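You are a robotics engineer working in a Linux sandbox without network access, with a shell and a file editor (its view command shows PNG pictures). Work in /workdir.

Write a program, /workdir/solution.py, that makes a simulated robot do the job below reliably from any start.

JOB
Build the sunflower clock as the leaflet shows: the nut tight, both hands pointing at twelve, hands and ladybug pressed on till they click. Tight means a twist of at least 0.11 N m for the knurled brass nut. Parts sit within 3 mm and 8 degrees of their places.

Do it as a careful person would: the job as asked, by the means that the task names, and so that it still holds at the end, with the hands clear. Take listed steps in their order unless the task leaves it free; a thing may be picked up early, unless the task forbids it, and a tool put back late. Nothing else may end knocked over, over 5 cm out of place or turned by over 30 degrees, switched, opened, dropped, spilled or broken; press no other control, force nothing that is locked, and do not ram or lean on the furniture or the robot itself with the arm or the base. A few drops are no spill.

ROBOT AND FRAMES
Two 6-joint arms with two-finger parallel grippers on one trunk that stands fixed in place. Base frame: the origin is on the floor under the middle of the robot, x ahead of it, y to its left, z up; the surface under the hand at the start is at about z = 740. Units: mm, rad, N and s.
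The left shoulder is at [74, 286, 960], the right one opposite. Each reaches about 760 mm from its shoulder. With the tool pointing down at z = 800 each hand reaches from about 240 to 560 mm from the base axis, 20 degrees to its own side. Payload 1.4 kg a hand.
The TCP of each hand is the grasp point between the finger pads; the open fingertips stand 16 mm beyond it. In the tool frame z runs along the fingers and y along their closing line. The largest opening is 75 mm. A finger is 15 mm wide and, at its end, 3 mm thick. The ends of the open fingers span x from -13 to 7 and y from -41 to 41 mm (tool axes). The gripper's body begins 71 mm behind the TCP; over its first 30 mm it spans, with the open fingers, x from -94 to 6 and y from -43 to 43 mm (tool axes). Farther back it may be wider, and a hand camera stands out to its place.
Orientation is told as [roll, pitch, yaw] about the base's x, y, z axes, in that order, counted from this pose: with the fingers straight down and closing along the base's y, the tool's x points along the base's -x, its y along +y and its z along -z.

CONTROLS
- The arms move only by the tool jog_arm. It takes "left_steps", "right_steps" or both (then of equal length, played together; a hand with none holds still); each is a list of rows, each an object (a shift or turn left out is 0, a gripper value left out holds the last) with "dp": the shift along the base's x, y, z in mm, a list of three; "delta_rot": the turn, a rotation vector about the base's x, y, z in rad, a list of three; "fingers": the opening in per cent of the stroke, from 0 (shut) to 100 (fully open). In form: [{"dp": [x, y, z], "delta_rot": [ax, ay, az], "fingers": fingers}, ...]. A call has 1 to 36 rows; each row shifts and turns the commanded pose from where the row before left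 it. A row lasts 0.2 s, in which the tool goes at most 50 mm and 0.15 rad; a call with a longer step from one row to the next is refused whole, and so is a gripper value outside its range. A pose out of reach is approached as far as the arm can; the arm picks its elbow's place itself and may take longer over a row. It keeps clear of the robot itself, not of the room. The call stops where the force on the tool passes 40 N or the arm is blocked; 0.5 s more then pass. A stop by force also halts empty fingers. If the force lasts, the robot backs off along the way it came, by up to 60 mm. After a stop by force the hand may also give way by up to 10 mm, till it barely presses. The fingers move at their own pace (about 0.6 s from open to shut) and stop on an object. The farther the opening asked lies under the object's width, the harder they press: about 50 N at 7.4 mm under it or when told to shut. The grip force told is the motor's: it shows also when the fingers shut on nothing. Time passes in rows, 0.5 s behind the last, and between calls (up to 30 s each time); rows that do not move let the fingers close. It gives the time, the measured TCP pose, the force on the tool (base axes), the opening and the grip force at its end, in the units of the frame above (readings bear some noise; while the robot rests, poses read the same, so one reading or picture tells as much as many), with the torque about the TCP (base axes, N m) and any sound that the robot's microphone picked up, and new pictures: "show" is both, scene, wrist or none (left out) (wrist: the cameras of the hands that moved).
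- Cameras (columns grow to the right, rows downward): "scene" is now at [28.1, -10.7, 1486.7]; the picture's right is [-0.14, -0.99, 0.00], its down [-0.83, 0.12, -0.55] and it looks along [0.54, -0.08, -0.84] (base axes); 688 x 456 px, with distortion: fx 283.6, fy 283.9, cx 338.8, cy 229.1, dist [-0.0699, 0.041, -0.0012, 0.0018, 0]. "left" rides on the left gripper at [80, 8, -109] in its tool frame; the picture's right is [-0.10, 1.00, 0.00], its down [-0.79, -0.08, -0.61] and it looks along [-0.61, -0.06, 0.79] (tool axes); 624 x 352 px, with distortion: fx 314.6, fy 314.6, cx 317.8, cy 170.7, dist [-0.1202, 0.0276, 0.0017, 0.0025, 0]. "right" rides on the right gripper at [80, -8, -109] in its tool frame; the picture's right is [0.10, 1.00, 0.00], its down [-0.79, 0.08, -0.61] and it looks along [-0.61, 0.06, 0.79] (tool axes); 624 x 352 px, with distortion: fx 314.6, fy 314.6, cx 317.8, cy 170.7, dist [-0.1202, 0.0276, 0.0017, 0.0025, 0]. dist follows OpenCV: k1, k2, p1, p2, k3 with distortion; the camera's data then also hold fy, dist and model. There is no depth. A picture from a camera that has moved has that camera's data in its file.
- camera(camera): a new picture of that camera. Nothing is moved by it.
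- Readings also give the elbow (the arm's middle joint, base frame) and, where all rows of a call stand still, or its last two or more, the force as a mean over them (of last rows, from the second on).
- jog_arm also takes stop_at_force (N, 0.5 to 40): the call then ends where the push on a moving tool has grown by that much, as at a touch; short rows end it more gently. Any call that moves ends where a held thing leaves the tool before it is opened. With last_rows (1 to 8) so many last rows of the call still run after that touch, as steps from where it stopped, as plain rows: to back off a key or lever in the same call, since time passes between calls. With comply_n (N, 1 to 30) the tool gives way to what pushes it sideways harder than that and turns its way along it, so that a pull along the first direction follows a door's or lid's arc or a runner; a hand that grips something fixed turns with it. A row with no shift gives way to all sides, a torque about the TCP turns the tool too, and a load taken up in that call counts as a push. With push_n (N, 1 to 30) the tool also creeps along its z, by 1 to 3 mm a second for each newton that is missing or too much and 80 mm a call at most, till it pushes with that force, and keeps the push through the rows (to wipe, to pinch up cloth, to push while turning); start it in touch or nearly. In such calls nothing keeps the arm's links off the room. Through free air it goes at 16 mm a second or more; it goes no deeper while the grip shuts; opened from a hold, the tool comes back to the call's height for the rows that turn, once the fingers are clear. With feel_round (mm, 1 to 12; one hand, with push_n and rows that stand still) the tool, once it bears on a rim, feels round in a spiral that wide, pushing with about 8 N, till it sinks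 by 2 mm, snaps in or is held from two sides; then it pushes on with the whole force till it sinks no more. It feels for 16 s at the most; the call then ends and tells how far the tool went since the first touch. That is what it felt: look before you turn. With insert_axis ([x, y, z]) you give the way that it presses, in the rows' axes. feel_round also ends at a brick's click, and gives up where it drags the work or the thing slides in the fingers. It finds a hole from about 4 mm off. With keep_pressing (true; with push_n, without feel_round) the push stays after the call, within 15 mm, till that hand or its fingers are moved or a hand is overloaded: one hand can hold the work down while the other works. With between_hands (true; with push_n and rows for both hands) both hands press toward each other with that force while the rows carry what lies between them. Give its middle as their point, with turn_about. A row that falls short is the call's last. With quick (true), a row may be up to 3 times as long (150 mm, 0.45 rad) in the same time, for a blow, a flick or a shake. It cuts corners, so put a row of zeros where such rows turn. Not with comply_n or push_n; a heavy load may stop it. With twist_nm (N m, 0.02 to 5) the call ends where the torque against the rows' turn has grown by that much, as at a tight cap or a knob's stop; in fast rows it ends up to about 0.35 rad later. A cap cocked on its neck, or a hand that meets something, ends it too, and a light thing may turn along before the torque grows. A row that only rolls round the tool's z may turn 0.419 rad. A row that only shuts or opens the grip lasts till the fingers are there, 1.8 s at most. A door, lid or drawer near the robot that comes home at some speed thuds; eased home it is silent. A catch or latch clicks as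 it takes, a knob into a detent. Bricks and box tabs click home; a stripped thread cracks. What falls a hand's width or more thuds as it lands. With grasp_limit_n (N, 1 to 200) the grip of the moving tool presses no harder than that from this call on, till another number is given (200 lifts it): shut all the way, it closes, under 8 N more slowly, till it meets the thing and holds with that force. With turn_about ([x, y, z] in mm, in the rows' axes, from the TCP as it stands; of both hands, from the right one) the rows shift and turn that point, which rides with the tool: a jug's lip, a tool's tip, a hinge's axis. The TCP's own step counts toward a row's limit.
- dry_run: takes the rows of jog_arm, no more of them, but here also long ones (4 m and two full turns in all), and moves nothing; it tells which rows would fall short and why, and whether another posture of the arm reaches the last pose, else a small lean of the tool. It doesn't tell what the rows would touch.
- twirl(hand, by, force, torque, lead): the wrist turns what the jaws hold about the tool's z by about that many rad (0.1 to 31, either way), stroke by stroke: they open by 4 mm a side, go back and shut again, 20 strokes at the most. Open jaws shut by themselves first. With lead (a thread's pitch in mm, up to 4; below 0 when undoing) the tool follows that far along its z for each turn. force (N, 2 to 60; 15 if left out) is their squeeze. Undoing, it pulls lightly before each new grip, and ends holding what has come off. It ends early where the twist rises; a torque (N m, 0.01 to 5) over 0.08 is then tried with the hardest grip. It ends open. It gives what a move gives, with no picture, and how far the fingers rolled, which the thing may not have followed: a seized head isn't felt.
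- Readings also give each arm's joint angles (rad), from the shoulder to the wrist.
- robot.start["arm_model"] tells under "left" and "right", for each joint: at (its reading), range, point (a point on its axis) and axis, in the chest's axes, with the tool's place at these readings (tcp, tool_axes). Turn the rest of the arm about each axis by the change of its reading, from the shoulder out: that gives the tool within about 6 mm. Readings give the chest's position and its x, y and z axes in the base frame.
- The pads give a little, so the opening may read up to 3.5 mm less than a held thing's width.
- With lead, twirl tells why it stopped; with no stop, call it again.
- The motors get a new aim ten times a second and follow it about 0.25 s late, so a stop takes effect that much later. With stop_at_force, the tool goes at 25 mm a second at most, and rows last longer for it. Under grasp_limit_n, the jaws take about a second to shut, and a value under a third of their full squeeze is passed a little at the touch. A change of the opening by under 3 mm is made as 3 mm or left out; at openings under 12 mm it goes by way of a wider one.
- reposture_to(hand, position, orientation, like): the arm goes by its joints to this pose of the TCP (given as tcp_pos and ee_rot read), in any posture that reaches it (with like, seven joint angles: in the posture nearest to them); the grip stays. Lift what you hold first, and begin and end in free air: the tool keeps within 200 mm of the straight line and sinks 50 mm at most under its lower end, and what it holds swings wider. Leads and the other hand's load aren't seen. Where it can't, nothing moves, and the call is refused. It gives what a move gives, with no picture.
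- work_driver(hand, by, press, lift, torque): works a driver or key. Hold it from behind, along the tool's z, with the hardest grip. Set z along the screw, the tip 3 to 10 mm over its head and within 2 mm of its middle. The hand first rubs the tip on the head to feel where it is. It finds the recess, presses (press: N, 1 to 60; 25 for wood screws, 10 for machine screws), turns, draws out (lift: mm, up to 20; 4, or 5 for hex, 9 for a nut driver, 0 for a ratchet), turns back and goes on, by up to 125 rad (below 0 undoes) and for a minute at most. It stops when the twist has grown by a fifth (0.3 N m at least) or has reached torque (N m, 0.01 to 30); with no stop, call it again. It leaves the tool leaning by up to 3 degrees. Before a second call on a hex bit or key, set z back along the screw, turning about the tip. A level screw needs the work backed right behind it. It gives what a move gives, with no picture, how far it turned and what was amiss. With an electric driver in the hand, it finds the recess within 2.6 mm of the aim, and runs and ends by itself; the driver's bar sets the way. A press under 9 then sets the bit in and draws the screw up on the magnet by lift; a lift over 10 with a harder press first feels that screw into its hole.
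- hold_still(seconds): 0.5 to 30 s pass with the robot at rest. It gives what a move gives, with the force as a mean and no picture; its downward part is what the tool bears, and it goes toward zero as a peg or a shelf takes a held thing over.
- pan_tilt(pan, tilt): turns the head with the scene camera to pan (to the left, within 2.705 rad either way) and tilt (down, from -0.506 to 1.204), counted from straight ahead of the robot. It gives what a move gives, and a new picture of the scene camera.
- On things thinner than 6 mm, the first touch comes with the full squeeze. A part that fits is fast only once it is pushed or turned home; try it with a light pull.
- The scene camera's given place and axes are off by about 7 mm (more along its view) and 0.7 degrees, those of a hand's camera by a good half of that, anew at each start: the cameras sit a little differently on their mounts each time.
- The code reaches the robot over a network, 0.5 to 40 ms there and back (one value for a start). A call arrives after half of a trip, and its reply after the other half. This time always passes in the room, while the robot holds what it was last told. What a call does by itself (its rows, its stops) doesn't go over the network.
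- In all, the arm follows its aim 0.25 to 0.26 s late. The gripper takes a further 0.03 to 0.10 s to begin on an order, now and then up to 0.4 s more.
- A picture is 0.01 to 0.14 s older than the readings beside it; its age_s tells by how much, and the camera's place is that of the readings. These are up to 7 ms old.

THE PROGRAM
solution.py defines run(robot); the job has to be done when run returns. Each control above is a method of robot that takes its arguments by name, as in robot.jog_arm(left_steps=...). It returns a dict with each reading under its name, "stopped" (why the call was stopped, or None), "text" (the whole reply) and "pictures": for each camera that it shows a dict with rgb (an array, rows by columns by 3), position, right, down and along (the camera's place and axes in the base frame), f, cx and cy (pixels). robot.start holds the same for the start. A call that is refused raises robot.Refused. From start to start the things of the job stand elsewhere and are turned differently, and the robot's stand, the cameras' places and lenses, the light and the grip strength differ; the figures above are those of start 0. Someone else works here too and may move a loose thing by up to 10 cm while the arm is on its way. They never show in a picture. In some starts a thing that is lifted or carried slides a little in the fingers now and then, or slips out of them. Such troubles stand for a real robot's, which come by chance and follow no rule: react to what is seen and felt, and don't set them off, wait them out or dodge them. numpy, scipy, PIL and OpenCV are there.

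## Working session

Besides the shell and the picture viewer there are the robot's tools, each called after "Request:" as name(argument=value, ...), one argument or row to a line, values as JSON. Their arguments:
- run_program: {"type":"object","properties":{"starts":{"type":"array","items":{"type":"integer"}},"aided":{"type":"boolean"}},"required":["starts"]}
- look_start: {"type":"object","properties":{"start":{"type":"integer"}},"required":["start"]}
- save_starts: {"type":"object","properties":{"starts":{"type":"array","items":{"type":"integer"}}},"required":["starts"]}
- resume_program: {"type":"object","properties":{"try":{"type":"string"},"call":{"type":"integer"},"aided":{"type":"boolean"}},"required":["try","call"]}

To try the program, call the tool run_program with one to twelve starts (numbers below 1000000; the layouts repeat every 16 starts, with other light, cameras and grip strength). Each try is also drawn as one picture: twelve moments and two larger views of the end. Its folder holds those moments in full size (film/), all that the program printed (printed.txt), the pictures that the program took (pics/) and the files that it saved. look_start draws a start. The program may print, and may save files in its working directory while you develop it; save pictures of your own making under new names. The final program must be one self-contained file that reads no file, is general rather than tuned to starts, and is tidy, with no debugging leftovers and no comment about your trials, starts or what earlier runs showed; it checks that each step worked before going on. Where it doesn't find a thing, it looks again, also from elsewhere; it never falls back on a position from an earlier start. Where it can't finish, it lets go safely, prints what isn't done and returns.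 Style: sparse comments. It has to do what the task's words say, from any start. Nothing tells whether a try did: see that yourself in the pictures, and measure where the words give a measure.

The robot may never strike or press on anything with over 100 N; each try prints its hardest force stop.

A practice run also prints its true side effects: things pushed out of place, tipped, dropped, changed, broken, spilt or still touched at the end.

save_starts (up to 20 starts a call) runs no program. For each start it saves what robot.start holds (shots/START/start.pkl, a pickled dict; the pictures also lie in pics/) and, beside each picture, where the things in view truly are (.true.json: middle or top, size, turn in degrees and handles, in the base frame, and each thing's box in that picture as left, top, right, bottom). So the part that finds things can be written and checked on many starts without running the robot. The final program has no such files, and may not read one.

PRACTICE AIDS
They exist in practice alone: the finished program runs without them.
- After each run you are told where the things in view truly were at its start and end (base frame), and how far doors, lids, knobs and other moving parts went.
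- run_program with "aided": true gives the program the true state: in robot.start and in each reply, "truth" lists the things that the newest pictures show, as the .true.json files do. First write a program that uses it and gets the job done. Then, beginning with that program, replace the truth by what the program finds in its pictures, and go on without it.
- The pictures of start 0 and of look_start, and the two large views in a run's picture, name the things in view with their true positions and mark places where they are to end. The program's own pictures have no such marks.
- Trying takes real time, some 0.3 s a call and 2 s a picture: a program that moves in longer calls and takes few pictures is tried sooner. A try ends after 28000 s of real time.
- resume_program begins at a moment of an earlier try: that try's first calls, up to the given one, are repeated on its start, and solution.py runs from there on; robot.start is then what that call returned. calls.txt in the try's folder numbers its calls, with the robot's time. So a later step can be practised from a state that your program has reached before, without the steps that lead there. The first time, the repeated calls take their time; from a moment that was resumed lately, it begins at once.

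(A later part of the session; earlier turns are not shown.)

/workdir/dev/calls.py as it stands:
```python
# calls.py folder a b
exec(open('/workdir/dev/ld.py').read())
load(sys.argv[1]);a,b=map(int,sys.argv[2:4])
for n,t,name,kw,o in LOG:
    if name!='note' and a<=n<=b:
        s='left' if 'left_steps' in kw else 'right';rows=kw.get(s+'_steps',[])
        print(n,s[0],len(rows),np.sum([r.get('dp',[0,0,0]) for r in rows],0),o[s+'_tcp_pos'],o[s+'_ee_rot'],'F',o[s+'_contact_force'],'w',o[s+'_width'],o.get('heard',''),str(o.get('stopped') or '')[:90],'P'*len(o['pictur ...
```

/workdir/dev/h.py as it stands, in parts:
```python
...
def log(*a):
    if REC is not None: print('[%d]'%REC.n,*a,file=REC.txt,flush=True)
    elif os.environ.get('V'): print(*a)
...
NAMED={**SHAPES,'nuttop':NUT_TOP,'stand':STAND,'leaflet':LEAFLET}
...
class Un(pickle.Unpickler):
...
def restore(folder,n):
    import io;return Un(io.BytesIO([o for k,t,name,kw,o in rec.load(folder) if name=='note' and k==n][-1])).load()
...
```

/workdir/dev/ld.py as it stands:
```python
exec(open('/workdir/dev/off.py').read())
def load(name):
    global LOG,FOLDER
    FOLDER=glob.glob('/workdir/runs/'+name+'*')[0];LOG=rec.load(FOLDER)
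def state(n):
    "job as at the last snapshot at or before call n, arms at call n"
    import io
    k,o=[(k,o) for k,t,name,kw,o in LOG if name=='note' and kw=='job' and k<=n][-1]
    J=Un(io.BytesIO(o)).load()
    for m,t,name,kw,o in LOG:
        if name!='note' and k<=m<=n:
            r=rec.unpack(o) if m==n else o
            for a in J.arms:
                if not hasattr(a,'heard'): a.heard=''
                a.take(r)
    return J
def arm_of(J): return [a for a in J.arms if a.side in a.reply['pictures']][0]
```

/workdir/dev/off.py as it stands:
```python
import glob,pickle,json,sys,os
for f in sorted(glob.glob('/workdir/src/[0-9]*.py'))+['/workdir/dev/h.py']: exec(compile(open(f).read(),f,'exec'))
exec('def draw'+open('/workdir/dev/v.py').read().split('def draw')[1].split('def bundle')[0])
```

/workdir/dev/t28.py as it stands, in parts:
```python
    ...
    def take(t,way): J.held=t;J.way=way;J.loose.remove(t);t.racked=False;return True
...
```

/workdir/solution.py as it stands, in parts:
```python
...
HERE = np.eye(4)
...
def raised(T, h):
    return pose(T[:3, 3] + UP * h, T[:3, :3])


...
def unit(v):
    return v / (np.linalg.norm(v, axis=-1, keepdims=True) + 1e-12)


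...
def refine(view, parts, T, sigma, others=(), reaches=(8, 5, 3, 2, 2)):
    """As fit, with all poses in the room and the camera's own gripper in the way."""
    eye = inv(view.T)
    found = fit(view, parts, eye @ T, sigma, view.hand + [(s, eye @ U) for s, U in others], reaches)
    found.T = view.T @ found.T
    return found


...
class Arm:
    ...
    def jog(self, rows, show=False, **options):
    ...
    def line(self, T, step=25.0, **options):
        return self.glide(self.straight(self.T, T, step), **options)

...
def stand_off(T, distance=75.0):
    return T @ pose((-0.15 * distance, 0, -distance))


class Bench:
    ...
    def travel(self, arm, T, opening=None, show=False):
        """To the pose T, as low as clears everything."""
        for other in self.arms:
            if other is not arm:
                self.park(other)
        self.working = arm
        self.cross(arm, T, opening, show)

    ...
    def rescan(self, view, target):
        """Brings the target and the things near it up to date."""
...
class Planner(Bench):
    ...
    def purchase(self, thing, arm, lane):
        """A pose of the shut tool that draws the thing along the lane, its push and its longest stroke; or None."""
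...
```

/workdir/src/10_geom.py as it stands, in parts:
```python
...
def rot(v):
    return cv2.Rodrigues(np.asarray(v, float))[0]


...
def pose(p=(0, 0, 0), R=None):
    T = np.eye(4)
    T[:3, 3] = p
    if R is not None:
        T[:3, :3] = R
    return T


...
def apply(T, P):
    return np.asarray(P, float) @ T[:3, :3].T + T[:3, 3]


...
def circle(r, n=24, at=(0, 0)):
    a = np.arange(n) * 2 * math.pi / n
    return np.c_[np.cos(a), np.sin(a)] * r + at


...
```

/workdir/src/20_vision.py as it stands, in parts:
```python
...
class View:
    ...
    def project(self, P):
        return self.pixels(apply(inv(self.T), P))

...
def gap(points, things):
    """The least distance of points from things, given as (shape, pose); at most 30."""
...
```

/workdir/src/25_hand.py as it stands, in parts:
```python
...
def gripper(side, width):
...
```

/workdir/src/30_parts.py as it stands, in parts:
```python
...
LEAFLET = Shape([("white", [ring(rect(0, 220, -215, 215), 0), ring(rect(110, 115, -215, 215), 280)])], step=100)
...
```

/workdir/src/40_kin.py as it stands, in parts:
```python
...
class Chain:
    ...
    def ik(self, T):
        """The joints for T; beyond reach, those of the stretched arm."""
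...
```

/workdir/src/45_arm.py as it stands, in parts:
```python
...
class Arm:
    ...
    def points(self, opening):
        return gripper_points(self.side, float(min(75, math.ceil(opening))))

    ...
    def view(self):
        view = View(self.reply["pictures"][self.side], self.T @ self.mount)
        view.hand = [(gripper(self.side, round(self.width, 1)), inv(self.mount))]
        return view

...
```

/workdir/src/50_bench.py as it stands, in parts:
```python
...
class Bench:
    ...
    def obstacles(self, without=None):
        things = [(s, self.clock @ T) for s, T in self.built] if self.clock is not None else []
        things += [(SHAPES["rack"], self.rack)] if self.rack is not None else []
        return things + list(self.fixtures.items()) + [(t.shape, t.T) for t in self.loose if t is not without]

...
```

View /workdir/view/s.png

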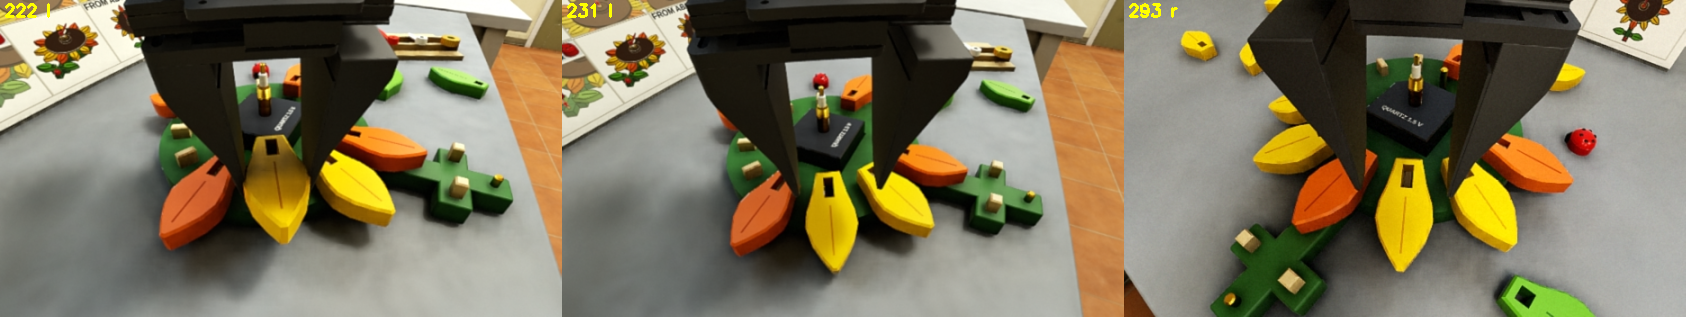

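```bash
cd /workdir && cat > dev/t30.py <<'E'
exec(open('/workdir/dev/ld.py').read())
load(sys.argv[1])
import io
for k,t,name,kw,o in LOG:
    if name=='note':
        J=Un(io.BytesIO(o)).load()
        print(k,*['%s c %s f %s'%(a.side[0],a.centre*1e3,a.friction*1e3) for a in J.arms])
print([a.offset*1e3 for a in J.arms])
E
python dev/t30.py 031_start24 | sed 's/  */ /g' | awk 'NR%2==1'; cat > dev/t31.py <<'E'
# joint leads: t31 RUN a b
exec(open('/workdir/dev/ld.py').read())
load(sys.argv[1]);a,b=map(int,sys.argv[2:4]);J=state(a);J0=state([k for k,t,name,kw,o in LOG if name=='note' and k<=a][-1])
k0=[k for k,t,name,kw,o in LOG if name=='note' and k<=a][-1]
for n,t,name,kw,o in LOG:
    if name=='jog_arm' and k0<n<=b:
        s='left' if 'left_steps' in kw else 'right';arm=[x for x in J0.arms if x.side==s][0];q0=arm.q;a0=arm.chain.ik(arm.aim)
        for r in kw[s+'_steps']: arm.aim=pose(arm.aim[:3,3]+r.get('dp',[0,0,0]),rot(r.get('delta_rot',[0,0,0]))@arm.aim[:3,:3])
        arm.take(o)
        if n>=a: print(n,s[0],'q',np.round(arm.q,2).tolist(),'dq',(arm.q-q0)*1e3,'lead',(arm.chain.ik(arm.aim)-arm.q)*1e3)
E
python dev/t31.py 031_start24 91 97|sed 's/  */ /g';python dev/t31.py 031_start24 232 235|sed 's/  */ /g';python dev/t31.py 031_start24 309 312|sed 's/  */ /g'
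```

```text
0 r c [0. 0. 0. 0. 0. 0.] f [ 4.5 14. 5. 3. 4. 3.5] l c [0. 0. 0. 0. 0. 0.] f [ 4.5 14. 5. 3. 4. 3.5]
23 r c [ 1.1 -4.7 -1.7 1.3 0.3 2.2] f [ 3.8 11.9 3.6 4.1 5.6 4. ] l c [-1.8 6.8 -0.5 -0.5 3.4 -1. ] f [ 4.1 12.6 4.9 3.1 4.1 3.3]
35 r c [ 1.9 -1.8 -0.3 1.6 -1.9 0.8] f [ 3.6 11.4 3.8 4.1 5.1 4.3] l c [ 3.2 -7.9 5. -2.1 -0.3 2.1] f [ 3.3 13.6 4.1 1.2 5.2 5.6]
59 r c [ 0.2 2. -5. 1.1 -1.9 0.4] f [ 3. 15.2 1.6 1.8 3.3 5.4] l c [ 3.7 -7.9 5.3 -3.2 2.4 0.3] f [ 2.9 11.2 5.2 4.3 4.8 6.5]
90 r c [-0.6 2.8 -1.6 0.6 -0.2 0.9] f [ 3.3 13.2 5.4 4.9 3.8 5.4] l c [ 2.1 -5.3 3.2 -2.3 2.9 1.9] f [ 2.9 15.9 7.8 1.5 5. 6.6]
102 r c [-0.6 2.8 -1.6 0.6 -0.2 0.9] f [ 3.3 13.2 5.4 4.9 3.8 5.4] l c [ 2.2 6.8 -1.5 3.2 1.3 1.5] f [ 3.7 18.1 7.9 4.1 4.6 6.5]
109 r c [-0.6 2.8 -1.6 0.6 -0.2 0.9] f [ 3.3 13.2 5.4 4.9 3.8 5.4] l c [ -3.8 30.4 -50.3 41.4 10.5 -4.1] f [ 3.5 17.1 8. 4.7 4.9 6.4]
121 r c [-0.6 2.8 -1.6 0.6 -0.2 0.9] f [ 3.3 13.2 5.4 4.9 3.8 5.4] l c [ 2.1 7.4 -37.5 45.1 1.3 -1.2] f [ 2.2 16.8 6. 5.8 6.4 6.3]
128 r c [-0.6 2.8 -1.6 0.6 -0.2 0.9] f [ 3.3 13.2 5.4 4.9 3.8 5.4] l c [ -5. 29. -69.5 60.2 12.2 -9.5] f [ 1.5 15.8 5. 6.8 7.4 6.1]
140 r c [-0.6 2.8 -1.6 0.6 -0.2 0.9] f [ 3.3 13.2 5.4 4.9 3.8 5.4] l c [ -3.3 18.2 -66.9 61.1 -3.1 -8.8] f [ 1. 17.3 5. 6.8 8.3 6.4]
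152 r c [-0.6 2.8 -1.6 0.6 -0.2 0.9] f [ 3.3 13.2 5.4 4.9 3.8 5.4] l c [ -2.1 21.1 -67.1 65.7 -4.6 -8. ] f [ 1.1 19.3 7.2 8.4 7.8 7.3]
165 r c [-0.6 2.8 -1.6 0.6 -0.2 0.9] f [ 3.3 13.2 5.4 4.9 3.8 5.4] l c [ -3.7 11.2 -52.6 54.8 -5.6 -7.1] f [ 1. 20. 7.2 9.5 4.7 8.1]
189 r c [ 2.4 -5. 6.3 -6.9 -0.2 -0.3] f [ 2.7 13.3 4.9 5.7 5.2 4.8] l c [ -2.2 22. -69. 64.2 0.9 -2.3] f [ 1. 19.4 8.5 8.4 5.1 9. ]
231 r c [ 0.6 -0.5 4. -5.1 -1.3 0.7] f [ 3. 12.4 4.4 6.1 5.4 4.6] l c [ 6.9 45.2 -137.5 111.3 3.5 2.6] f [ 1.2 17.1 17. 8. 5.4 6.5]
240 r c [ 0.6 -0.5 4. -5.1 -1.3 0.7] f [ 3. 12.4 4.4 6.1 5.4 4.6] l c [ -1.2 3.9 -45.4 44.9 4. -2.7] f [ 1. 15.6 22. 11.4 3.8 4.4]
268 r c [ 0.4 -0.9 -5.2 1.7 -1.7 0.1] f [ 3.2 13.6 5.1 4.7 3.9 4.3] l c [ -2.5 12.6 -65.8 51.9 4.6 -8.4] f [ 1. 12.5 19.9 13. 4. 4.5]
293 r c [ 0.4 -0.4 -4.5 1.7 -5.6 3.4] f [ 2.9 13.3 4.8 4.4 3.7 3.9] l c [ -2.1 9.5 -69.1 55. 4.5 -1.2] f [ 1. 8.5 22.9 13.2 3.2 2.3]
312 r c [-1. 3.6 -0.8 -0.2 -2.9 3.3] f [ 3.3 16.2 8.6 4.6 5. 4.9] l c [ 10. -2.9 -45.3 68.7 15.6 8.6] f [ 2. 6.5 20.2 9.7 4.1 2.6]
321 r c [-1. 3.6 -0.8 -0.2 -2.9 3.3] f [ 3.3 16.2 8.6 4.6 5. 4.9] l c [ 10.6 -4. -41.4 70.5 13.9 4.9] f [ 1.9 3.5 16. 7.5 3.8 1.3]
330 r c [-1. 3.6 -0.8 -0.2 -2.9 3.3] f [ 3.3 16.2 8.6 4.6 5. 4.9] l c [ 10.1 -3.6 -42.7 66.5 14.5 7.8] f [ 1.8 1.3 12.8 5.2 3.9 2.2]
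354 r c [-1. 3.6 -0.8 -0.2 -2.9 3.3] f [ 3.3 16.2 8.6 4.6 5. 4.9] l c [ 9.1 41.5 -152.2 114.9 14.3 8.4] f [ 2. 2.8 11.7 4. 3.9 2.6]
399 r c [ 0.6 4.8 -12.2 3.8 1.9 4.6] f [ 3.7 13.9 10.6 5.1 5.9 5.2] l c [ -0.5 8.7 -61.6 71.2 4.9 -1.5] f [1. 4.4 9.6 4.3 5.2 3.9]
431 r c [-1.8 -1.8 -1.5 1.7 -4.7 3.1] f [ 3.3 13.5 10.9 7.4 6. 4.1] l c [ 0.2 14.8 -69.9 59.3 1.9 -2.3] f [ 1. 4.3 10.9 6.5 6. 2.8]
462 r c [ 0.8 -1.7 -2.7 1.9 1. 5.1] f [ 3.7 13.9 6.5 5.7 4.7 4.1] l c [ 0.2 14.8 -69.9 59.3 1.9 -2.3] f [ 1. 4.3 10.9 6.5 6. 2.8]
475 r c [-0.8 0.7 -0.3 3. -0.3 5.2] f [ 4.3 14. 4.6 3.7 4.9 4.2] l c [ 0.2 14.8 -69.9 59.3 1.9 -2.3] f [ 1. 4.3 10.9 6.5 6. 2.8]
488 r c [-4.4 -3.5 -2. -2.9 0.9 -1.8] f [ 3.7 15. 7.1 4.4 6.5 4.6] l c [ 0.2 14.8 -69.9 59.3 1.9 -2.3] f [ 1. 4.3 10.9 6.5 6. 2.8]
501 r c [ -1.9 -9.1 10.1 -10.2 -5.8 -0.9] f [ 2.1 14.8 5.4 3.2 7.5 4.4] l c [ 0.2 14.8 -69.9 59.3 1.9 -2.3] f [ 1. 4.3 10.9 6.5 6. 2.8]
514 r c [-2.6 -1.9 -1.7 1.6 -4.1 -1.2] f [ 2.1 14.8 5.2 5.6 6.6 4.4] l c [ 0.2 14.8 -69.9 59.3 1.9 -2.3] f [ 1. 4.3 10.9 6.5 6. 2.8]
527 r c [-2.3 -5.7 -1.6 -2.3 -6.5 -1.7] f [ 1.8 14.4 4.4 7.4 6.9 3.4] l c [ 0.2 14.8 -69.9 59.3 1.9 -2.3] f [ 1. 4.3 10.9 6.5 6. 2.8]
540 r c [-3.6 -6.1 2.4 -8.5 -5.9 -4.8] f [ 2. 13.9 4.6 6.9 7.5 4.3] l c [ 0.2 14.8 -69.9 59.3 1.9 -2.3] f [ 1. 4.3 10.9 6.5 6. 2.8]
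554 r c [-1.4 -3.3 -0.8 -3.9 -4.4 1.4] f [ 1.7 13.5 7.3 7.7 6.3 4. ] l c [ 0.2 14.8 -69.9 59.3 1.9 -2.3] f [ 1. 4.3 10.9 6.5 6. 2.8]
91 l q [-0.37, 1.1, 1.33, -0.37, 1.68, -1.48] dq [ 106. 5.7 534. -1292. -378.5 -2561.3] lead [ 3.1 14.4 10.5 -13.2 -3.5 -7.2]
92 l q [-0.41, 1.46, 0.63, -0.11, 1.66, -1.51] dq [ -37.6 357. -693.2 256.5 -26.2 -23.3] lead [ -5.1 45.3 -13.9 44.2 -5.8 -3.3]
93 l q [-0.41, 1.54, 0.58, -0.08, 1.65, -1.5] dq [ -3.2 79.9 -54.9 29. -5.5 8.1] lead [-4. 30.3 -6. 34.6 -2.1 3.4]
94 l q [-0.4, 1.22, 1.3, -0.44, 1.66, -1.5] dq [ 12.7 -320.7 721.3 -355.9 7.5 -4.2] lead [ 4.1 -15.6 17. -3.2 9.5 3.2]
95 l q [-0.4, 1.22, 1.27, -0.48, 1.66, -1.51] dq [ -2.1 1.8 -25. -46.2 -0.5 -5.3] lead [ 1.2 11.1 25.3 70.7 2.4 4.7]
96 l q [-0.4, 1.19, 1.3, -0.45, 1.66, -1.51] dq [ -0.8 -27.8 20.4 30.5 0.5 0.8] lead [ 0. -20.8 7.1 23.7 1.5 -1.3]
97 l q [-0.37, 0.98, 1.63, -0.54, 1.68, -1.5] dq [ 27.1 -208.9 331.6 -88.1 24.5 10.5] lead [ 2.8 -21. 11.3 -11.8 3.6 8. ]
232 l q [-0.17, 0.31, 2.04, 0.73, 1.58, -1.55] dq [ 476.4 -767.5 1259.5 -308.5 -89. -1998.6] lead [ 13.4 -22.5 -28.2 33.3 7.6 0.7]
233 l q [-0.21, 0.4, 2.24, 0.44, 1.59, -1.6] dq [ -43. 88.2 204.8 -284.8 7.2 -48.3] lead [ 10.4 -14.9 -17. 28.6 16.4 7.6]
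234 l q [-0.22, 0.45, 2.27, 0.35, 1.59, -1.61] dq [-12.2 45.5 30.3 -92.1 3.9 -8.9] lead [ 6.3 -15.9 -3.9 14.5 15.1 1.9]
235 l q [-0.22, 0.43, 2.3, 0.32, 1.59, -1.61] dq [ -1. -21.6 29.4 -34.8 -2.1 -0.5] lead [ 5.7 -41. -12. 32.2 12.6 6.8]
309 l q [-0.2, 0.36, 2.06, 0.12, 1.63, 0.1] dq [-1117.2 387. 115.6 -1040.9 22.2 -558.2] lead [ 5.6 3.8 -43.8 63.5 16.7 2.9]
310 l q [-0.21, 0.54, 1.98, -0.01, 1.54, -0.05] dq [ -14.1 185.9 -78.1 -128.7 -84.7 -156.1] lead [ 6.7 -1. -53.6 59.2 11.4 2.2]
311 l q [-0.2, 0.61, 2.02, -0.08, 1.55, -0.05] dq [ 7.2 67.4 33.4 -68.1 7.1 0.6] lead [ 11.9 3.8 -43.8 70.3 18.5 10.3]
312 l q [-0.2, 0.61, 1.98, -0.05, 1.55, -0.05] dq [ 1.9 -1. -41.5 26.5 -0.9 0.5] lead [ 13.6 -1.6 -54.1 72.8 21.2 13.4]
```

```bash
cd /workdir && cat > dev/t32.py <<'E'
exec(open('/workdir/dev/ld.py').read())
load(sys.argv[1]);want=list(map(int,sys.argv[2].split(',')))
for n,t,name,kw,o in LOG:
    if name=='jog_arm' and n in want:
        print(n,[k for k in o if not k.startswith(('left_','right_','chest','head')) and k not in('text','pictures','truth','t')],[o[k] for k in o if 'reach' in k])
        print('   ',[l for l in o['text'].split('\n') if not l.startswith(('left_','right_','chest','head'))][:4])
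        print('   ',[(r.get('dp'),r.get('delta_rot')) for r in (kw.get('left_steps') or kw.get('right_steps'))][:10])
E
python dev/t32.py 031_start24 92,93,94,95,104,105 | cut -c1-700; python dev/t31.py 031_start24 103 106|sed 's/  */ /g'
```

```text
92 ['stopped', "left joints allow a turn about the tool's z of"] []
    ['t: 186.2', "left joints allow a turn about the tool's z of: [0.698, -0.524]"]
    [([16.5, -21.8, -3.5], [-0.0046, -0.0092, -0.0115]), ([16.7, -14.1, -9.0], [-0.0021, -0.0012, 0.0]), ([13.0, -10.5, -6.4], [-0.0013, -0.0008, 0.0001]), ([3.8, -3.7, -2.6], [-0.0006, -0.0004, 0.0])]
93 ['stopped', "left joints allow a turn about the tool's z of"] []
    ['t: 188.8', "left joints allow a turn about the tool's z of: [0.524, -0.524]"]
    [([3.1, -0.7, 8.9], [-0.0015, -0.0299, -0.0053]), ([-1.1, 0.3, -4.8], [0.0036, 0.0072, -0.0003]), ([-1.0, 0.2, -4.9], [0.0036, 0.0071, -0.0002]), ([-1.1, 0.2, -4.8], [0.0036, 0.0072, -0.0003]), ([-1.1, 0.2, -4.8], [0.0036, 0.0071, -0.0002]), ([-1.1, 0.2, -4.8], [0.0036, 0.0072, -0.0003]), ([-1.0, 0.2, -4.8], [0.0036, 0.0072, -0.0002]), ([-1.1, 0.2, -4.8], [0.0036, 0.0071, -0.0002]), ([-0.7, 0.2, -3.4], [0.0025, 0.005, -0.0002]), ([-0.4, 0.1, -1.5], [0.0011, 0.0022, -0.0001])]
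94 ['stopped', "left joints allow a turn about the tool's z of"] []
    ['t: 190.9', "left joints allow a turn about the tool's z of: [3.491, -0.524]"]
    [([-1.8, 8.7, 16.8], [-0.0188, -0.0089, 0.0063]), ([-7.4, 3.8, -0.1], [0.0001, 0.0, -0.0]), ([-7.3, 3.8, -0.0], [0.0, -0.0, -0.0]), ([-7.4, 3.8, -0.1], [0.0001, -0.0001, -0.0]), ([-7.3, 3.7, -0.1], [0.0001, -0.0, -0.0]), ([-7.3, 3.7, -0.1], [0.0, -0.0001, -0.0]), ([-7.2, 3.8, -0.1], [0.0001, -0.0, -0.0]), ([-7.3, 3.7, -0.0], [0.0001, -0.0001, -0.0])]
95 ['stopped', "left joints allow a turn about the tool's z of"] []
    ['t: 191.8', "left joints allow a turn about the tool's z of: [3.491, -0.524]"]
    [([-4.4, -0.4, -17.4], [0.0159, 0.0366, 0.0035]), ([-0.0, 0.0, -0.0], [-0.0, 0.0, -0.0])]
104 ['stopped', 'left hand out of reach, approached as far as the arm can', "left joints allow a turn about the tool's z of"] ['row 17 (row 17: joint 6 at its end (1 is at the shoulder); short by 4.0 mm and 0.14 rad)']
    ['t: 222.0', 'left hand out of reach, approached as far as the arm can: row 17 (row 17: joint 6 at its end (1 is at the shoulder); short by 4.0 mm and 0.14 rad)', "left joints allow a turn about the tool's z of: [4.189, 0.0]"]
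    [([-2.7, 1.9, -10.5], [-0.0566, 0.0585, 0.0633]), ([1.3, -1.1, -0.6], [-0.0705, 0.0394, 0.056]), ([1.3, -1.1, -0.6], [-0.0704, 0.0394, 0.056]), ([1.3, -1.1, -0.6], [-0.0706, 0.0395, 0.056]), ([1.3, -1.1, -0.6], [-0.0705, 0.0395, 0.056]), ([0.6, -1.4, -1.3], [-0.0547, 0.0305, 0.0431]), ([-1.7, -2.3, -3.5], [0.0014, -0.0013, -0.0024]), ([2.2, -4.5, 3.1], [-0.0046, -0.0162, -0.0026]), ([-1.7, -3.1, -3.1], [0.0019, -0.0017, -0.0028]), ([-1.7, -3.5, -3.0], [0.0021, -0.0019, -0.003])]
105 ['stopped', "left joints allow a turn about the tool's z of"] []
    ['t: 222.9', "left joints allow a turn about the tool's z of: [4.189, 0.0]"]
    [([0.0, -0.0, 0.0], [0.0, 0.0, 0.0]), ([0.0, -0.0, 0.0], [0.0, 0.0, 0.0])]
103 l q [-0.39, 1.08, 1.26, -0.17, 1.67, -1.48] dq [-1283.2 1098.1 -649.3 -1332.9 79.3 -2115.3] lead [ 0.5 15.6 -10.7 -6.6 8.9 -4.6]
104 l q [-0.47, 1.2, 1.24, -0.28, 1.62, -2.05] dq [ -82.2 121. -20.7 -108.6 -54.1 -575.3] lead [ -53.9 78.8 -146.9 75.5 -45.8 4113.7]
105 l q [-0.47, 1.2, 1.24, -0.28, 1.62, -2.05] dq [ 0.6 0.7 -1.5 0.9 2.2 1.5] lead [ -54.5 78.2 -145.4 74.6 -48. 4112.2]
106 l q [-0.47, 1.2, 1.24, -0.28, 1.62, -2.05] dq [-0.2 -0.1 -0.3 0.4 -0.1 -0.1] lead [ -54.4 78.3 -145.1 74.3 -47.9 4112.3]
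```

```bash
cd /workdir && cat > dev/t33.py <<'E'
exec(open('/workdir/dev/ld.py').read())
load('031_start24')
for n in (91,92,93,94,95,96,131,132):
    J=state(n);arm=J.arms[1];U=arm.T;P=apply(U,arm.points(6));out=[]
    for s,T in J.obstacles():
        g=gap(P,[(s,T)]);g2=gap(apply(T,s.points),[(gripper('left',6.0),U)])
        if min(g,g2)<22: out.append(([k for k,v in NAMED.items() if v is s][0],round(g,1),round(g2,1)))
    print(n,apply(U,(0,0,16)),'low %.0f cam %.0f'%(P[P[:,2].argsort()][:,2][0],P[-18:,2].min()),out)
print(J.fixtures[LEAFLET])
J=state(91);v=J.arms[1].view();T=J.fixtures[LEAFLET]
im=v.raw[:,:,::-1].copy()
for z,x in ((0,0),(50,19.6)):
  for p in v.project(apply(T,[[x,y,z] for y in range(-215,215,5)])):
    if abs(p).max()<2000: cv2.circle(im,tuple(p.round().astype(int).tolist()),2,(0,0,255),-1)
cv2.imwrite('view/s.png',np.hstack([cv2.resize(cv2.rotate(im,1),None,fx=1.3,fy=1.3),cv2.resize(cv2.imread('runs/031_start24/film/03_170s.png')[60:300,120:500],(811,457))]))
E
python dev/t33.py; python -c "
import cv2;print(cv2.imread('/workdir/runs/031_start24/film/03_170s.png').shape)"
```

```text
91 [668.1   8.2 787.8] low 783 cam 825 []
92 [729.2 -34.9 790.5] low 785 cam 819 []
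93 [721.5 -33.1 751.2] low 746 cam 785 [('back', np.float64(11.6), 30.0), ('orange petal', np.float64(2.8), np.float64(2.6))]
94 [658.2  -3.6 737.8] low 733 cam 777 [('back', np.float64(17.9), 30.0), ('movement', np.float64(10.5), 30.0), ('orange petal', np.float64(14.0), np.float64(15.8)), ('orange petal', np.float64(8.0), np.float64(6.8))]
95 [670.8  -8.6 756.7] low 752 cam 788 [('movement', np.float64(18.5), 30.0), ('orange petal', np.float64(1.2), np.float64(0.9))]
96 [666.7  -7.  760.1] low 755 cam 794 [('orange petal', np.float64(6.8), np.float64(6.2))]
131 [710.  -32.6 753.9] low 749 cam 809 [('back', np.float64(8.5), np.float64(6.6)), ('movement', np.float64(25.9), np.float64(21.1)), ('orange petal', np.float64(4.1), np.float64(4.1))]
132 [673.1 -10.1 743.3] low 739 cam 802 [('back', np.float64(4.9), np.float64(3.3)), ('movement', np.float64(3.8), np.float64(2.4)), ('orange petal', np.float64(16.0), np.float64(16.9)), ('orange petal', np.float64(-6.7), np.float64(-1.9))]
[[  1.    0.1   0.  799.4]
 [ -0.1   1.    0.  -54.3]
 [  0.    0.    1.  740. ]
 [  0.    0.    0.    1. ]]
(400, 640, 3)Traceback (most recent call last):
  File "/workdir/dev/t33.py", line 15, in <module>
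    cv2.imwrite('view/s.png',np.hstack([cv2.resize(cv2.rotate(im,1),None,fx=1.3,fy=1.3),cv2.resize(cv2.imread('runs/031_start24/film/03_170s.png')[60:300,120:500],(811,457))]))
                             ~~~~~~~~~^^^^^^^^^^^^^^^^^^^^^^^^^^^^^^^^^^^^^^^^^^^^^^^^^^^^^^^^^^^^^^^^^^^^^^^^^^^^^^^^^^^^^^^^^^^^^^^^^^^^^^^^^^^^^^^^^^^^^^^^^^^^^^^^^^^^^^^^^
    return _nx.concatenate(arrs, 1, dtype=dtype, casting=casting)
           ~~~~~~~~~~~~~~~^^^^^^^^^^^^^^^^^^^^^^^^^^^^^^^^^^^^^^^
ValueError: all the input array dimensions except for the concatenation axis must match exactly, but along dimension 0, the array at index 0 has size 458 and the array at index 1 has size 457
```

View /workdir/view/s.png

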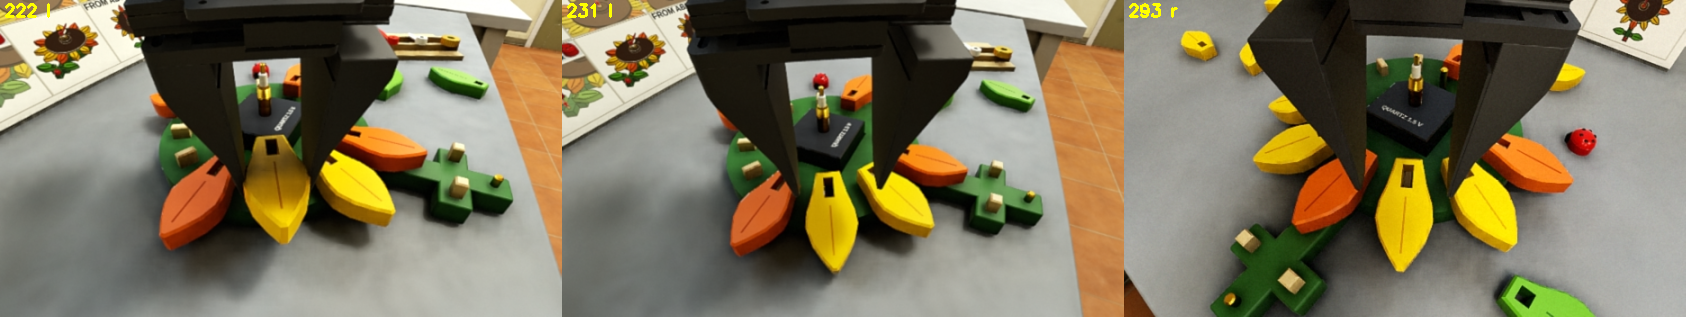

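```bash
cd /workdir && sed -i 's/(811,457)/(811,458)/; s/\[60:300,120:500\]/[60:260,160:520]/' dev/t33.py && python dev/t33.py >/dev/null
```

```text
(no output)
```

View /workdir/view/s.png

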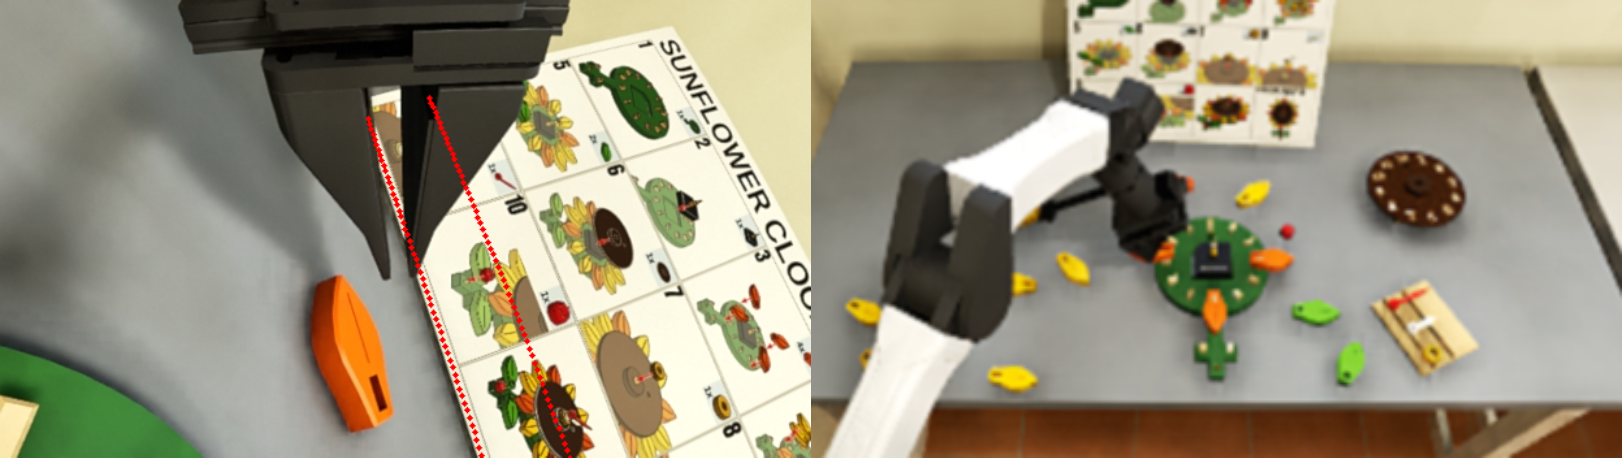

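```bash
cd /workdir && for r in "110 116" "129 135" "141 147" "153 160"; do python dev/calls.py 031_start24 $r; done | sed 's/  */ /g'; cat > dev/t34.py <<'E'
exec(open('/workdir/dev/ld.py').read())
load('031_start24')
for n,t,name,kw,o in LOG:
    if name=='jog_arm' and 91<=n<=97: print(n,o['t'],o['left_joint angles'],o['left_moment'],o['left_elbow'],[(x['centre'],x['yaw'],x['tilt'] if 'tilt' in x else '') for x in o['truth'] if 'orange' in x['name']])
E
python dev/t34.py
```

```text
110 l 27 [ 454.2 -527.8 -145.4] [648.3, -14.6, 809.3] [-0.956, -0.014, 1.04] F [-2.9, 1.2, 0.6] w 6.8 P
111 l 33 [ 52.5 -34.8 -6.8] [702.6, -47.9, 792.9] [1.004, -0.009, -2.109] F [-2.0, 1.1, 0.2] w 6.8 
112 l 4 [ -3.8 4.7 -33.2] [706.8, -50.1, 790.7] [1.026, -0.007, -2.105] F [1.2, -1.0, 1.7] w 6.6 
113 l 8 [-53.9 29.7 13.3] [646.0, -15.8, 772.3] [0.974, 0.005, -2.107] F [3.9, -3.4, -2.6] w 6.8 
114 l 2 [ -0.8 0.5 -19. ] [658.2, -22.8, 793.5] [1.033, 0.002, -2.11] F [1.3, -1.4, 2.8] w 6.6 
115 l 2 [12.2 -6.9 44. ] [656.0, -21.0, 795.5] [1.01, 0.003, -2.114] F [2.9, -1.6, -1.4] w 6.8 
116 l 5 [-45. 12.2 26.7] [610.8, -9.4, 821.5] [0.997, 0.001, -2.124] F [1.3, -1.0, -0.8] w 6.8 P
129 l 27 [ 454.4 -528.5 -145.8] [646.5, -12.2, 812.7] [-0.96, -0.014, 1.04] F [-1.7, 1.3, 0.1] w 5.1 P
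130 l 33 [ 48.1 -32.2 -28.9] [699.9, -47.3, 790.9] [1.004, -0.011, -2.115] F [-2.5, 1.9, 2.1] w 5.1 
131 l 3 [ 3.5 8.7 -11.3] [704.5, -45.1, 789.4] [1.019, -0.009, -2.106] F [-4.4, 2.5, 1.7] w 4.9 
132 l 6 [-35.6 14. 16. ] [666.2, -25.3, 778.2] [0.991, 0.0, -2.101] F [4.0, -2.4, -0.7] w 4.9 
133 l 2 [ 4.2 -3.6 -14.7] [675.2, -31.1, 793.6] [1.033, -0.002, -2.103] F [-3.7, 2.5, 0.9] w 4.9 
134 l 2 [ 8.6 -5.5 39.6] [675.6, -31.2, 796.9] [1.014, -0.004, -2.108] F [1.4, -1.5, -1.9] w 5.1 
135 l 5 [-41. 11.4 27.7] [634.6, -21.0, 826.2] [1.005, -0.01, -2.114] F [2.2, -1.2, -0.6] w 5.1 P
141 l 29 [ 447.8 -540.9 -151.4] [639.2, -33.8, 817.6] [0.977, -0.004, -2.094] F [-1.4, 0.0, 0.4] w 6.1 P
142 l 4 [ 60.3 -5. -27.5] [712.0, -46.8, 829.2] [1.078, 0.002, -2.1] F [-4.8, 3.0, 3.6] w 6.0 
143 l 11 [ -3.4 8.1 -29.4] [706.7, -40.1, 789.2] [1.005, -0.002, -2.088] F [-3.8, 2.4, 3.5] w 6.0 
144 l 8 [-47.2 17.1 18.2] [655.1, -13.9, 776.5] [0.976, 0.003, -2.095] F [1.6, -2.0, -0.3] w 6.1 
145 l 2 [ 4.6 -0.6 -18.4] [668.3, -19.5, 792.6] [1.017, 0.005, -2.092] F [-3.8, 1.0, 3.7] w 6.1 
146 l 2 [12.7 -5.1 40.4] [668.9, -17.9, 795.6] [0.981, 0.007, -2.093] F [1.7, -0.7, -1.4] w 6.1 
147 l 5 [-41. 8.5 30.3] [626.6, -7.2, 817.3] [0.951, 0.007, -2.098] F [2.4, -0.9, -1.2] w 6.1 P
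153 l 36 [ 468.7 -506.9 -156.6] [659.8, 3.1, 812.9] [1.06, 0.028, -2.655] F [-2.1, -0.2, 1.7] w 6.5 
154 l 2 [ -4.3 -14.2 -2.5] [656.2, -9.6, 809.3] [1.066, 0.052, -2.691] F [-1.9, 0.7, 1.2] w 6.5 P
155 l 4 [ 36.5 -46.9 -22.3] [704.0, -60.1, 818.3] [1.127, 0.101, -2.67] F [-5.3, 3.2, 3.5] w 6.1 
156 l 8 [ -5.5 -1.8 -23.3] [697.7, -64.2, 790.0] [1.094, 0.076, -2.694] F [-2.1, 0.3, 2.9] w 6.1 
157 l 6 [-11.8 46.8 20.5] [679.4, -18.9, 786.6] [1.089, 0.079, -2.688] F [5.8, -2.5, -1.8] w 6.1 
158 l 2 [ 0.4 -4.4 -9.7] [681.9, -22.4, 793.1] [1.1, 0.089, -2.689] F [-4.1, 1.4, 1.6] w 6.3 
159 l 2 [ 2.3 -3.4 30.7] [680.1, -22.3, 795.8] [1.08, 0.072, -2.693] F [2.7, -0.7, -1.8] w 6.3 
160 l 5 [-26.9 39.5 25.4] [649.2, 16.9, 814.3] [1.056, 0.047, -2.689] F [2.9, -1.4, -1.6] w 6.5 P
91 184.4 [0.37, 1.1, 0.0, 1.326, -0.367, 1.457, 1.484] [-0.01, 0.05, -0.04] [298.0, 208.0, 1080.1] [([534.0, 11.0, 763.0], 90.0, 2), ([535.0, -168.0, 763.0], -90.0, 2), ([445.0, -78.0, 763.0], -180.0, 0), ([695.0, -23.0, 747.0], 88.0, 0)]
92 186.2 [0.407, 1.456, 0.0, 0.637, -0.113, 1.485, 1.506] [-0.01, 0.0, 0.01] [318.8, 188.0, 990.9] [([534.0, 11.0, 763.0], 90.0, 2), ([535.0, -168.0, 763.0], -90.0, 2), ([445.0, -78.0, 763.0], -180.0, 0), ([698.0, -24.0, 752.0], 87.0, 19)]
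93 188.8 [0.41, 1.538, 0.0, 0.576, -0.082, 1.491, 1.499] [0.04, 0.02, -0.03] [320.0, 187.0, 969.0] [([534.0, 11.0, 763.0], 90.0, 2), ([535.0, -168.0, 763.0], -90.0, 2), ([445.0, -78.0, 763.0], -180.0, 0), ([696.0, -23.0, 749.0], 87.0, 6)]
94 190.9 [0.398, 1.216, 0.0, 1.299, -0.438, 1.48, 1.504] [0.03, 0.02, 0.04] [307.1, 196.1, 1052.0] [([534.0, 11.0, 763.0], 90.0, 2), ([535.0, -168.0, 763.0], -90.0, 2), ([445.0, -78.0, 763.0], -180.0, 0), ([690.0, -21.0, 747.0], 87.0, 0)]
95 191.8 [0.4, 1.218, 0.0, 1.272, -0.482, 1.482, 1.508] [0.02, -0.06, 0.01] [306.9, 196.0, 1050.8] [([534.0, 11.0, 763.0], 90.0, 2), ([535.0, -168.0, 763.0], -90.0, 2), ([445.0, -78.0, 763.0], -180.0, 0), ([690.0, -21.0, 747.0], 87.0, 0)]
96 192.8 [0.4, 1.19, 0.0, 1.295, -0.454, 1.482, 1.508] [0.01, -0.07, -0.01] [304.2, 197.0, 1057.9] [([534.0, 11.0, 763.0], 90.0, 2), ([535.0, -168.0, 763.0], -90.0, 2), ([445.0, -78.0, 763.0], -180.0, 0), ([690.0, -21.0, 748.0], 87.0, 0)]
97 194.3 [0.374, 0.981, 0.0, 1.627, -0.539, 1.457, 1.497] [0.02, 0.02, 0.05] [283.0, 213.0, 1107.1] [([534.0, 11.0, 763.0], 90.0, 2), ([535.0, -168.0, 763.0], -90.0, 2), ([445.0, -78.0, 763.0], -180.0, 0), ([689.0, -21.0, 747.0], 87.0, 0)]
```

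```bash
cd /workdir && cat > dev/x2.py <<'E'

def run(robot):
    global REC
    REC=rec.Rec(robot);REC.txt=open('log.txt','w')
    J=restore('/workdir/runs/031_start24',90);REC.n=90
    for a in J.arms: a.reply=robot.start
    thing=[t for t in J.loose if t.kind=='orange petal'][0];arm=J.arms[1];lane=unit(np.array([-57.2,28.7,0]))
    def tell(tag,show=True):
        r=arm.reply;th=[(x['centre'],x.get('tilt')) for x in r['truth'] if 'orange' in x['name'] and x['centre'][0]>640]
        s=''
        if show and arm.side in r['pictures']:
            f=refine(arm.view(),[(thing.shape,HERE)],thing.T,[8,8,8,.01,.01,.2],reaches=(30,20,14,10,7,5,3,2,2));s='seen %.2f %s'%(f.share,(f.T-thing.T)[:3,3])
        log(tag,'t',r['t'],'tip',apply(arm.T,(0,0,16)),'lead',(arm.chain.ik(arm.aim)-arm.q)*1e3,r['left_contact_force'],th,s)
    J.travel(arm,stand_off(J.purchase(thing,arm,lane)[0]),6,show=True);J.rescan(arm.view(),thing);tell('off')
    U=J.purchase(thing,arm,lane)[0];log(thing.T[:3,3],apply(U,(0,0,16)))
    for h in (45,30,20,14):
        arm.line(raised(U,h),step=8);tell('h%d'%h)
        arm.jog([{}],True);tell('  still')
    arm.line(stand_off(U),show=True);tell('off')
    arm.line(raised(U,14));tell('fast')
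    for k in range(3): arm.jog([{}],k==2);tell('  still')
    REC.camera(camera='scene')
    arm.line(U,step=5,show=True);tell('U')
    arm.line(raised(U,30),step=5,show=True);tell('up')
E
cat src/[0-9]*.py dev/h.py dev/x2.py > solution.py
```

```text
(no output)
```

Request:
resume_program(
  try="031_start24",
  call=90,
  aided=true,
)

```text
start 24: the program ran to its end; ended at 203 s after 17 calls; force stops 0; side effects: none; picture: runs/032_start24/film.png
truly, at the start (base frame, mm): green clock back middle [485.0, -79.0, 758.0], turned -90.0 degrees; black clock movement middle [531.0, -255.0, 772.0], turned -69.0 degrees; orange petal middle [612.0, 78.0, 747.0], turned 117.0 degrees; yellow petal middle [526.0, 129.0, 747.0], turned -135.0 degrees; yellow petal middle [361.0, 390.0, 747.0], turned -135.0 degrees; orange petal middle [497.0, 334.0, 747.0], turned 16.0 degrees; yellow petal middle [638.0, 210.0, 747.0], turned 151.0 degrees; yellow petal middle [535.0, 398.0, 747.0], turned -168.0 degrees; orange petal middle [422.0, 146.0, 747.0], turned -17.0 degrees; yellow petal middle [499.0, 217.0, 747.0], turned 85.0 degrees; yellow petal middle [349.0, 199.0, 747.0], turned -97.0 degrees; orange petal middle [695.0, -23.0, 747.0], turned 88.0 degrees; yellow petal middle [449.0, 427.0, 747.0], turned -117.0 degrees; yellow petal middle [675.0, -154.0, 747.0], turned -52.0 degrees; brown clock dial middle [675.0, -415.0, 771.0], turned -80.0 degrees; green leaf middle [375.0, -266.0, 747.0], turned -25.0 degrees
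truly, at the end (base frame, mm): green clock back middle [485.0, -79.0, 758.0], turned -90.0 degrees; black clock movement middle [534.0, -78.0, 780.0], turned -90.0 degrees; orange petal middle [534.0, 11.0, 763.0], turned 90.0 degrees; yellow petal middle [526.0, 129.0, 747.0], turned -135.0 degrees; yellow petal middle [361.0, 390.0, 747.0], turned -135.0 degrees; orange petal middle [535.0, -168.0, 763.0], turned -90.0 degrees; yellow petal middle [535.0, 398.0, 747.0], turned -168.0 degrees; orange petal middle [445.0, -78.0, 763.0], turned -180.0 degrees; yellow petal middle [499.0, 217.0, 747.0], turned 85.0 degrees; yellow petal middle [349.0, 199.0, 747.0], turned -97.0 degrees; orange petal middle [694.0, -22.0, 747.0], turned 86.0 degrees; yellow petal middle [449.0, 427.0, 747.0], turned -117.0 degrees; yellow petal middle [675.0, -154.0, 747.0], turned -52.0 degrees; brown clock dial middle [675.0, -415.0, 771.0], turned -80.0 degrees; green leaf middle [375.0, -266.0, 747.0], turned -25.0 degrees; green leaf middle [454.0, -228.0, 747.0], turned -95.0 degrees
```

```bash
cd /workdir && sed 's/  */ /g' runs/032*/log.txt
```

```text
[91] orange petal 0.98 0.39 88 [-1.2 1.6 -0.4 -0.1 0.1 -1.1]
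[91] off t 183.7 tip [667.4 8.5 786.8] lead [ 3.5 14.7 7.1 -12. -1.6 -6.7] [0.6, 0.6, -0.1] [([695.0, -23.0, 747.0], 0)] seen 0.98 [-0. 0. 0.]
[91] [683.2 -36.6 738.1] [718.4 -32.6 746.6]
[92] h45 t 186.8 tip [716.4 -30.6 788. ] lead [ -4.4 21.7 -36.3 14.1 -7.4 -10.1] [-6.7, 2.3, 1.2] [([695.0, -23.0, 747.0], 0)] 
[93] still t 187.5 tip [717.9 -31.3 791.5] lead [ -4.3 20.6 -26.2 12.1 -7.8 -9.5] [-5.3, 1.7, 0.1] [([695.0, -23.0, 747.0], 0)] seen 0.95 [ 4.1 -0.6 0.3]
[94] h30 t 188.7 tip [719.8 -33.7 780.2] lead [ -3.3 22.3 -31.9 22. -7.8 -4.2] [-3.8, 1.7, 1.2] [([695.0, -23.0, 747.0], 0)] 
[95] still t 189.4 tip [719.8 -33.7 780.2] lead [ -3.3 22.3 -31.9 22. -7.8 -4.2] [-3.4, 2.6, 1.2] [([695.0, -23.0, 747.0], 0)] seen 0.96 [ 4.5 -1.1 -0. ]
[96] h20 t 190.6 tip [720.9 -33.8 770.6] lead [-2.1 13.3 -7.2 15.8 -7.6 4.5] [0.0, -0.3, -0.1] [([695.0, -23.0, 747.0], 0)] 
[97] still t 191.3 tip [721.2 -33.7 770.1] lead [-0.9 10. -2.5 14.4 -6.6 5. ] [-0.3, 0.0, 1.2] [([695.0, -23.0, 747.0], 0)] seen 0.98 [ 6.7 -1.4 -0.5]
[98] h14 t 192.5 tip [717.3 -32.1 759.1] lead [-0.6 18. -3.2 5. -1.4 -3.4] [-0.1, 0.9, 1.3] [([695.0, -23.0, 747.0], 0)] 
[99] still t 193.2 tip [717.3 -32.1 759.2] lead [-0.6 18.3 -3.4 4.9 -1.4 -3.4] [-1.1, 1.1, 1.8] [([695.0, -23.0, 747.0], 0)] seen 0.93 [ 5.2 -1.3 -0.6]
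[100] off t 194.8 tip [669.2 5.1 790.2] lead [ 1.9 -17.5 19.2 -18. 1. 9.1] [4.2, -2.4, -0.8] [([695.0, -23.0, 747.0], 0)] seen 0.08 [ 1.3 -0.4 2.2]
[101] fast t 196.2 tip [730. -34.5 790.8] lead [ -6. 48.5 -20.2 60.3 -3.5 -1.8] [-5.2, 2.8, 3.4] [([699.0, -24.0, 752.0], 18)] 
[102] still t 197.0 tip [721.3 -31.1 767. ] lead [ -5.7 31.9 -29.3 25.8 -3.2 -0.3] [-6.2, 3.4, 1.6] [([698.0, -24.0, 747.0], 0)] 
[103] still t 197.7 tip [721.5 -31.4 767.3] lead [ -5.3 29.7 -22.5 20.2 -2.9 -0.3] [-5.9, 2.9, 3.2] [([698.0, -24.0, 747.0], 0)] 
[104] still t 198.4 tip [721.5 -31.4 767.3] lead [ -5.3 29.7 -22.5 20.2 -2.9 -0.3] [-6.8, 2.7, 2.0] [([698.0, -24.0, 747.0], 0)] seen 0.99 [ 7. -2.7 -0.7]
[106] U t 200.4 tip [721.2 -34.4 751.6] lead [-3.8 31.8 -8.7 48.5 6.2 7.3] [-3.7, 2.1, 2.7] [([699.0, -24.0, 750.0], 10)] seen 0.62 [13.3 -3.6 -2.2]
[107] up t 202.6 tip [710.5 -30.3 756.5] lead [ 2.5 -25.7 16.1 2.8 5.1 3. ] [3.9, -2.0, -1.0] [([694.0, -22.0, 747.0], 0)] seen 0.95 [ 2.2 -2.2 2.1]
```

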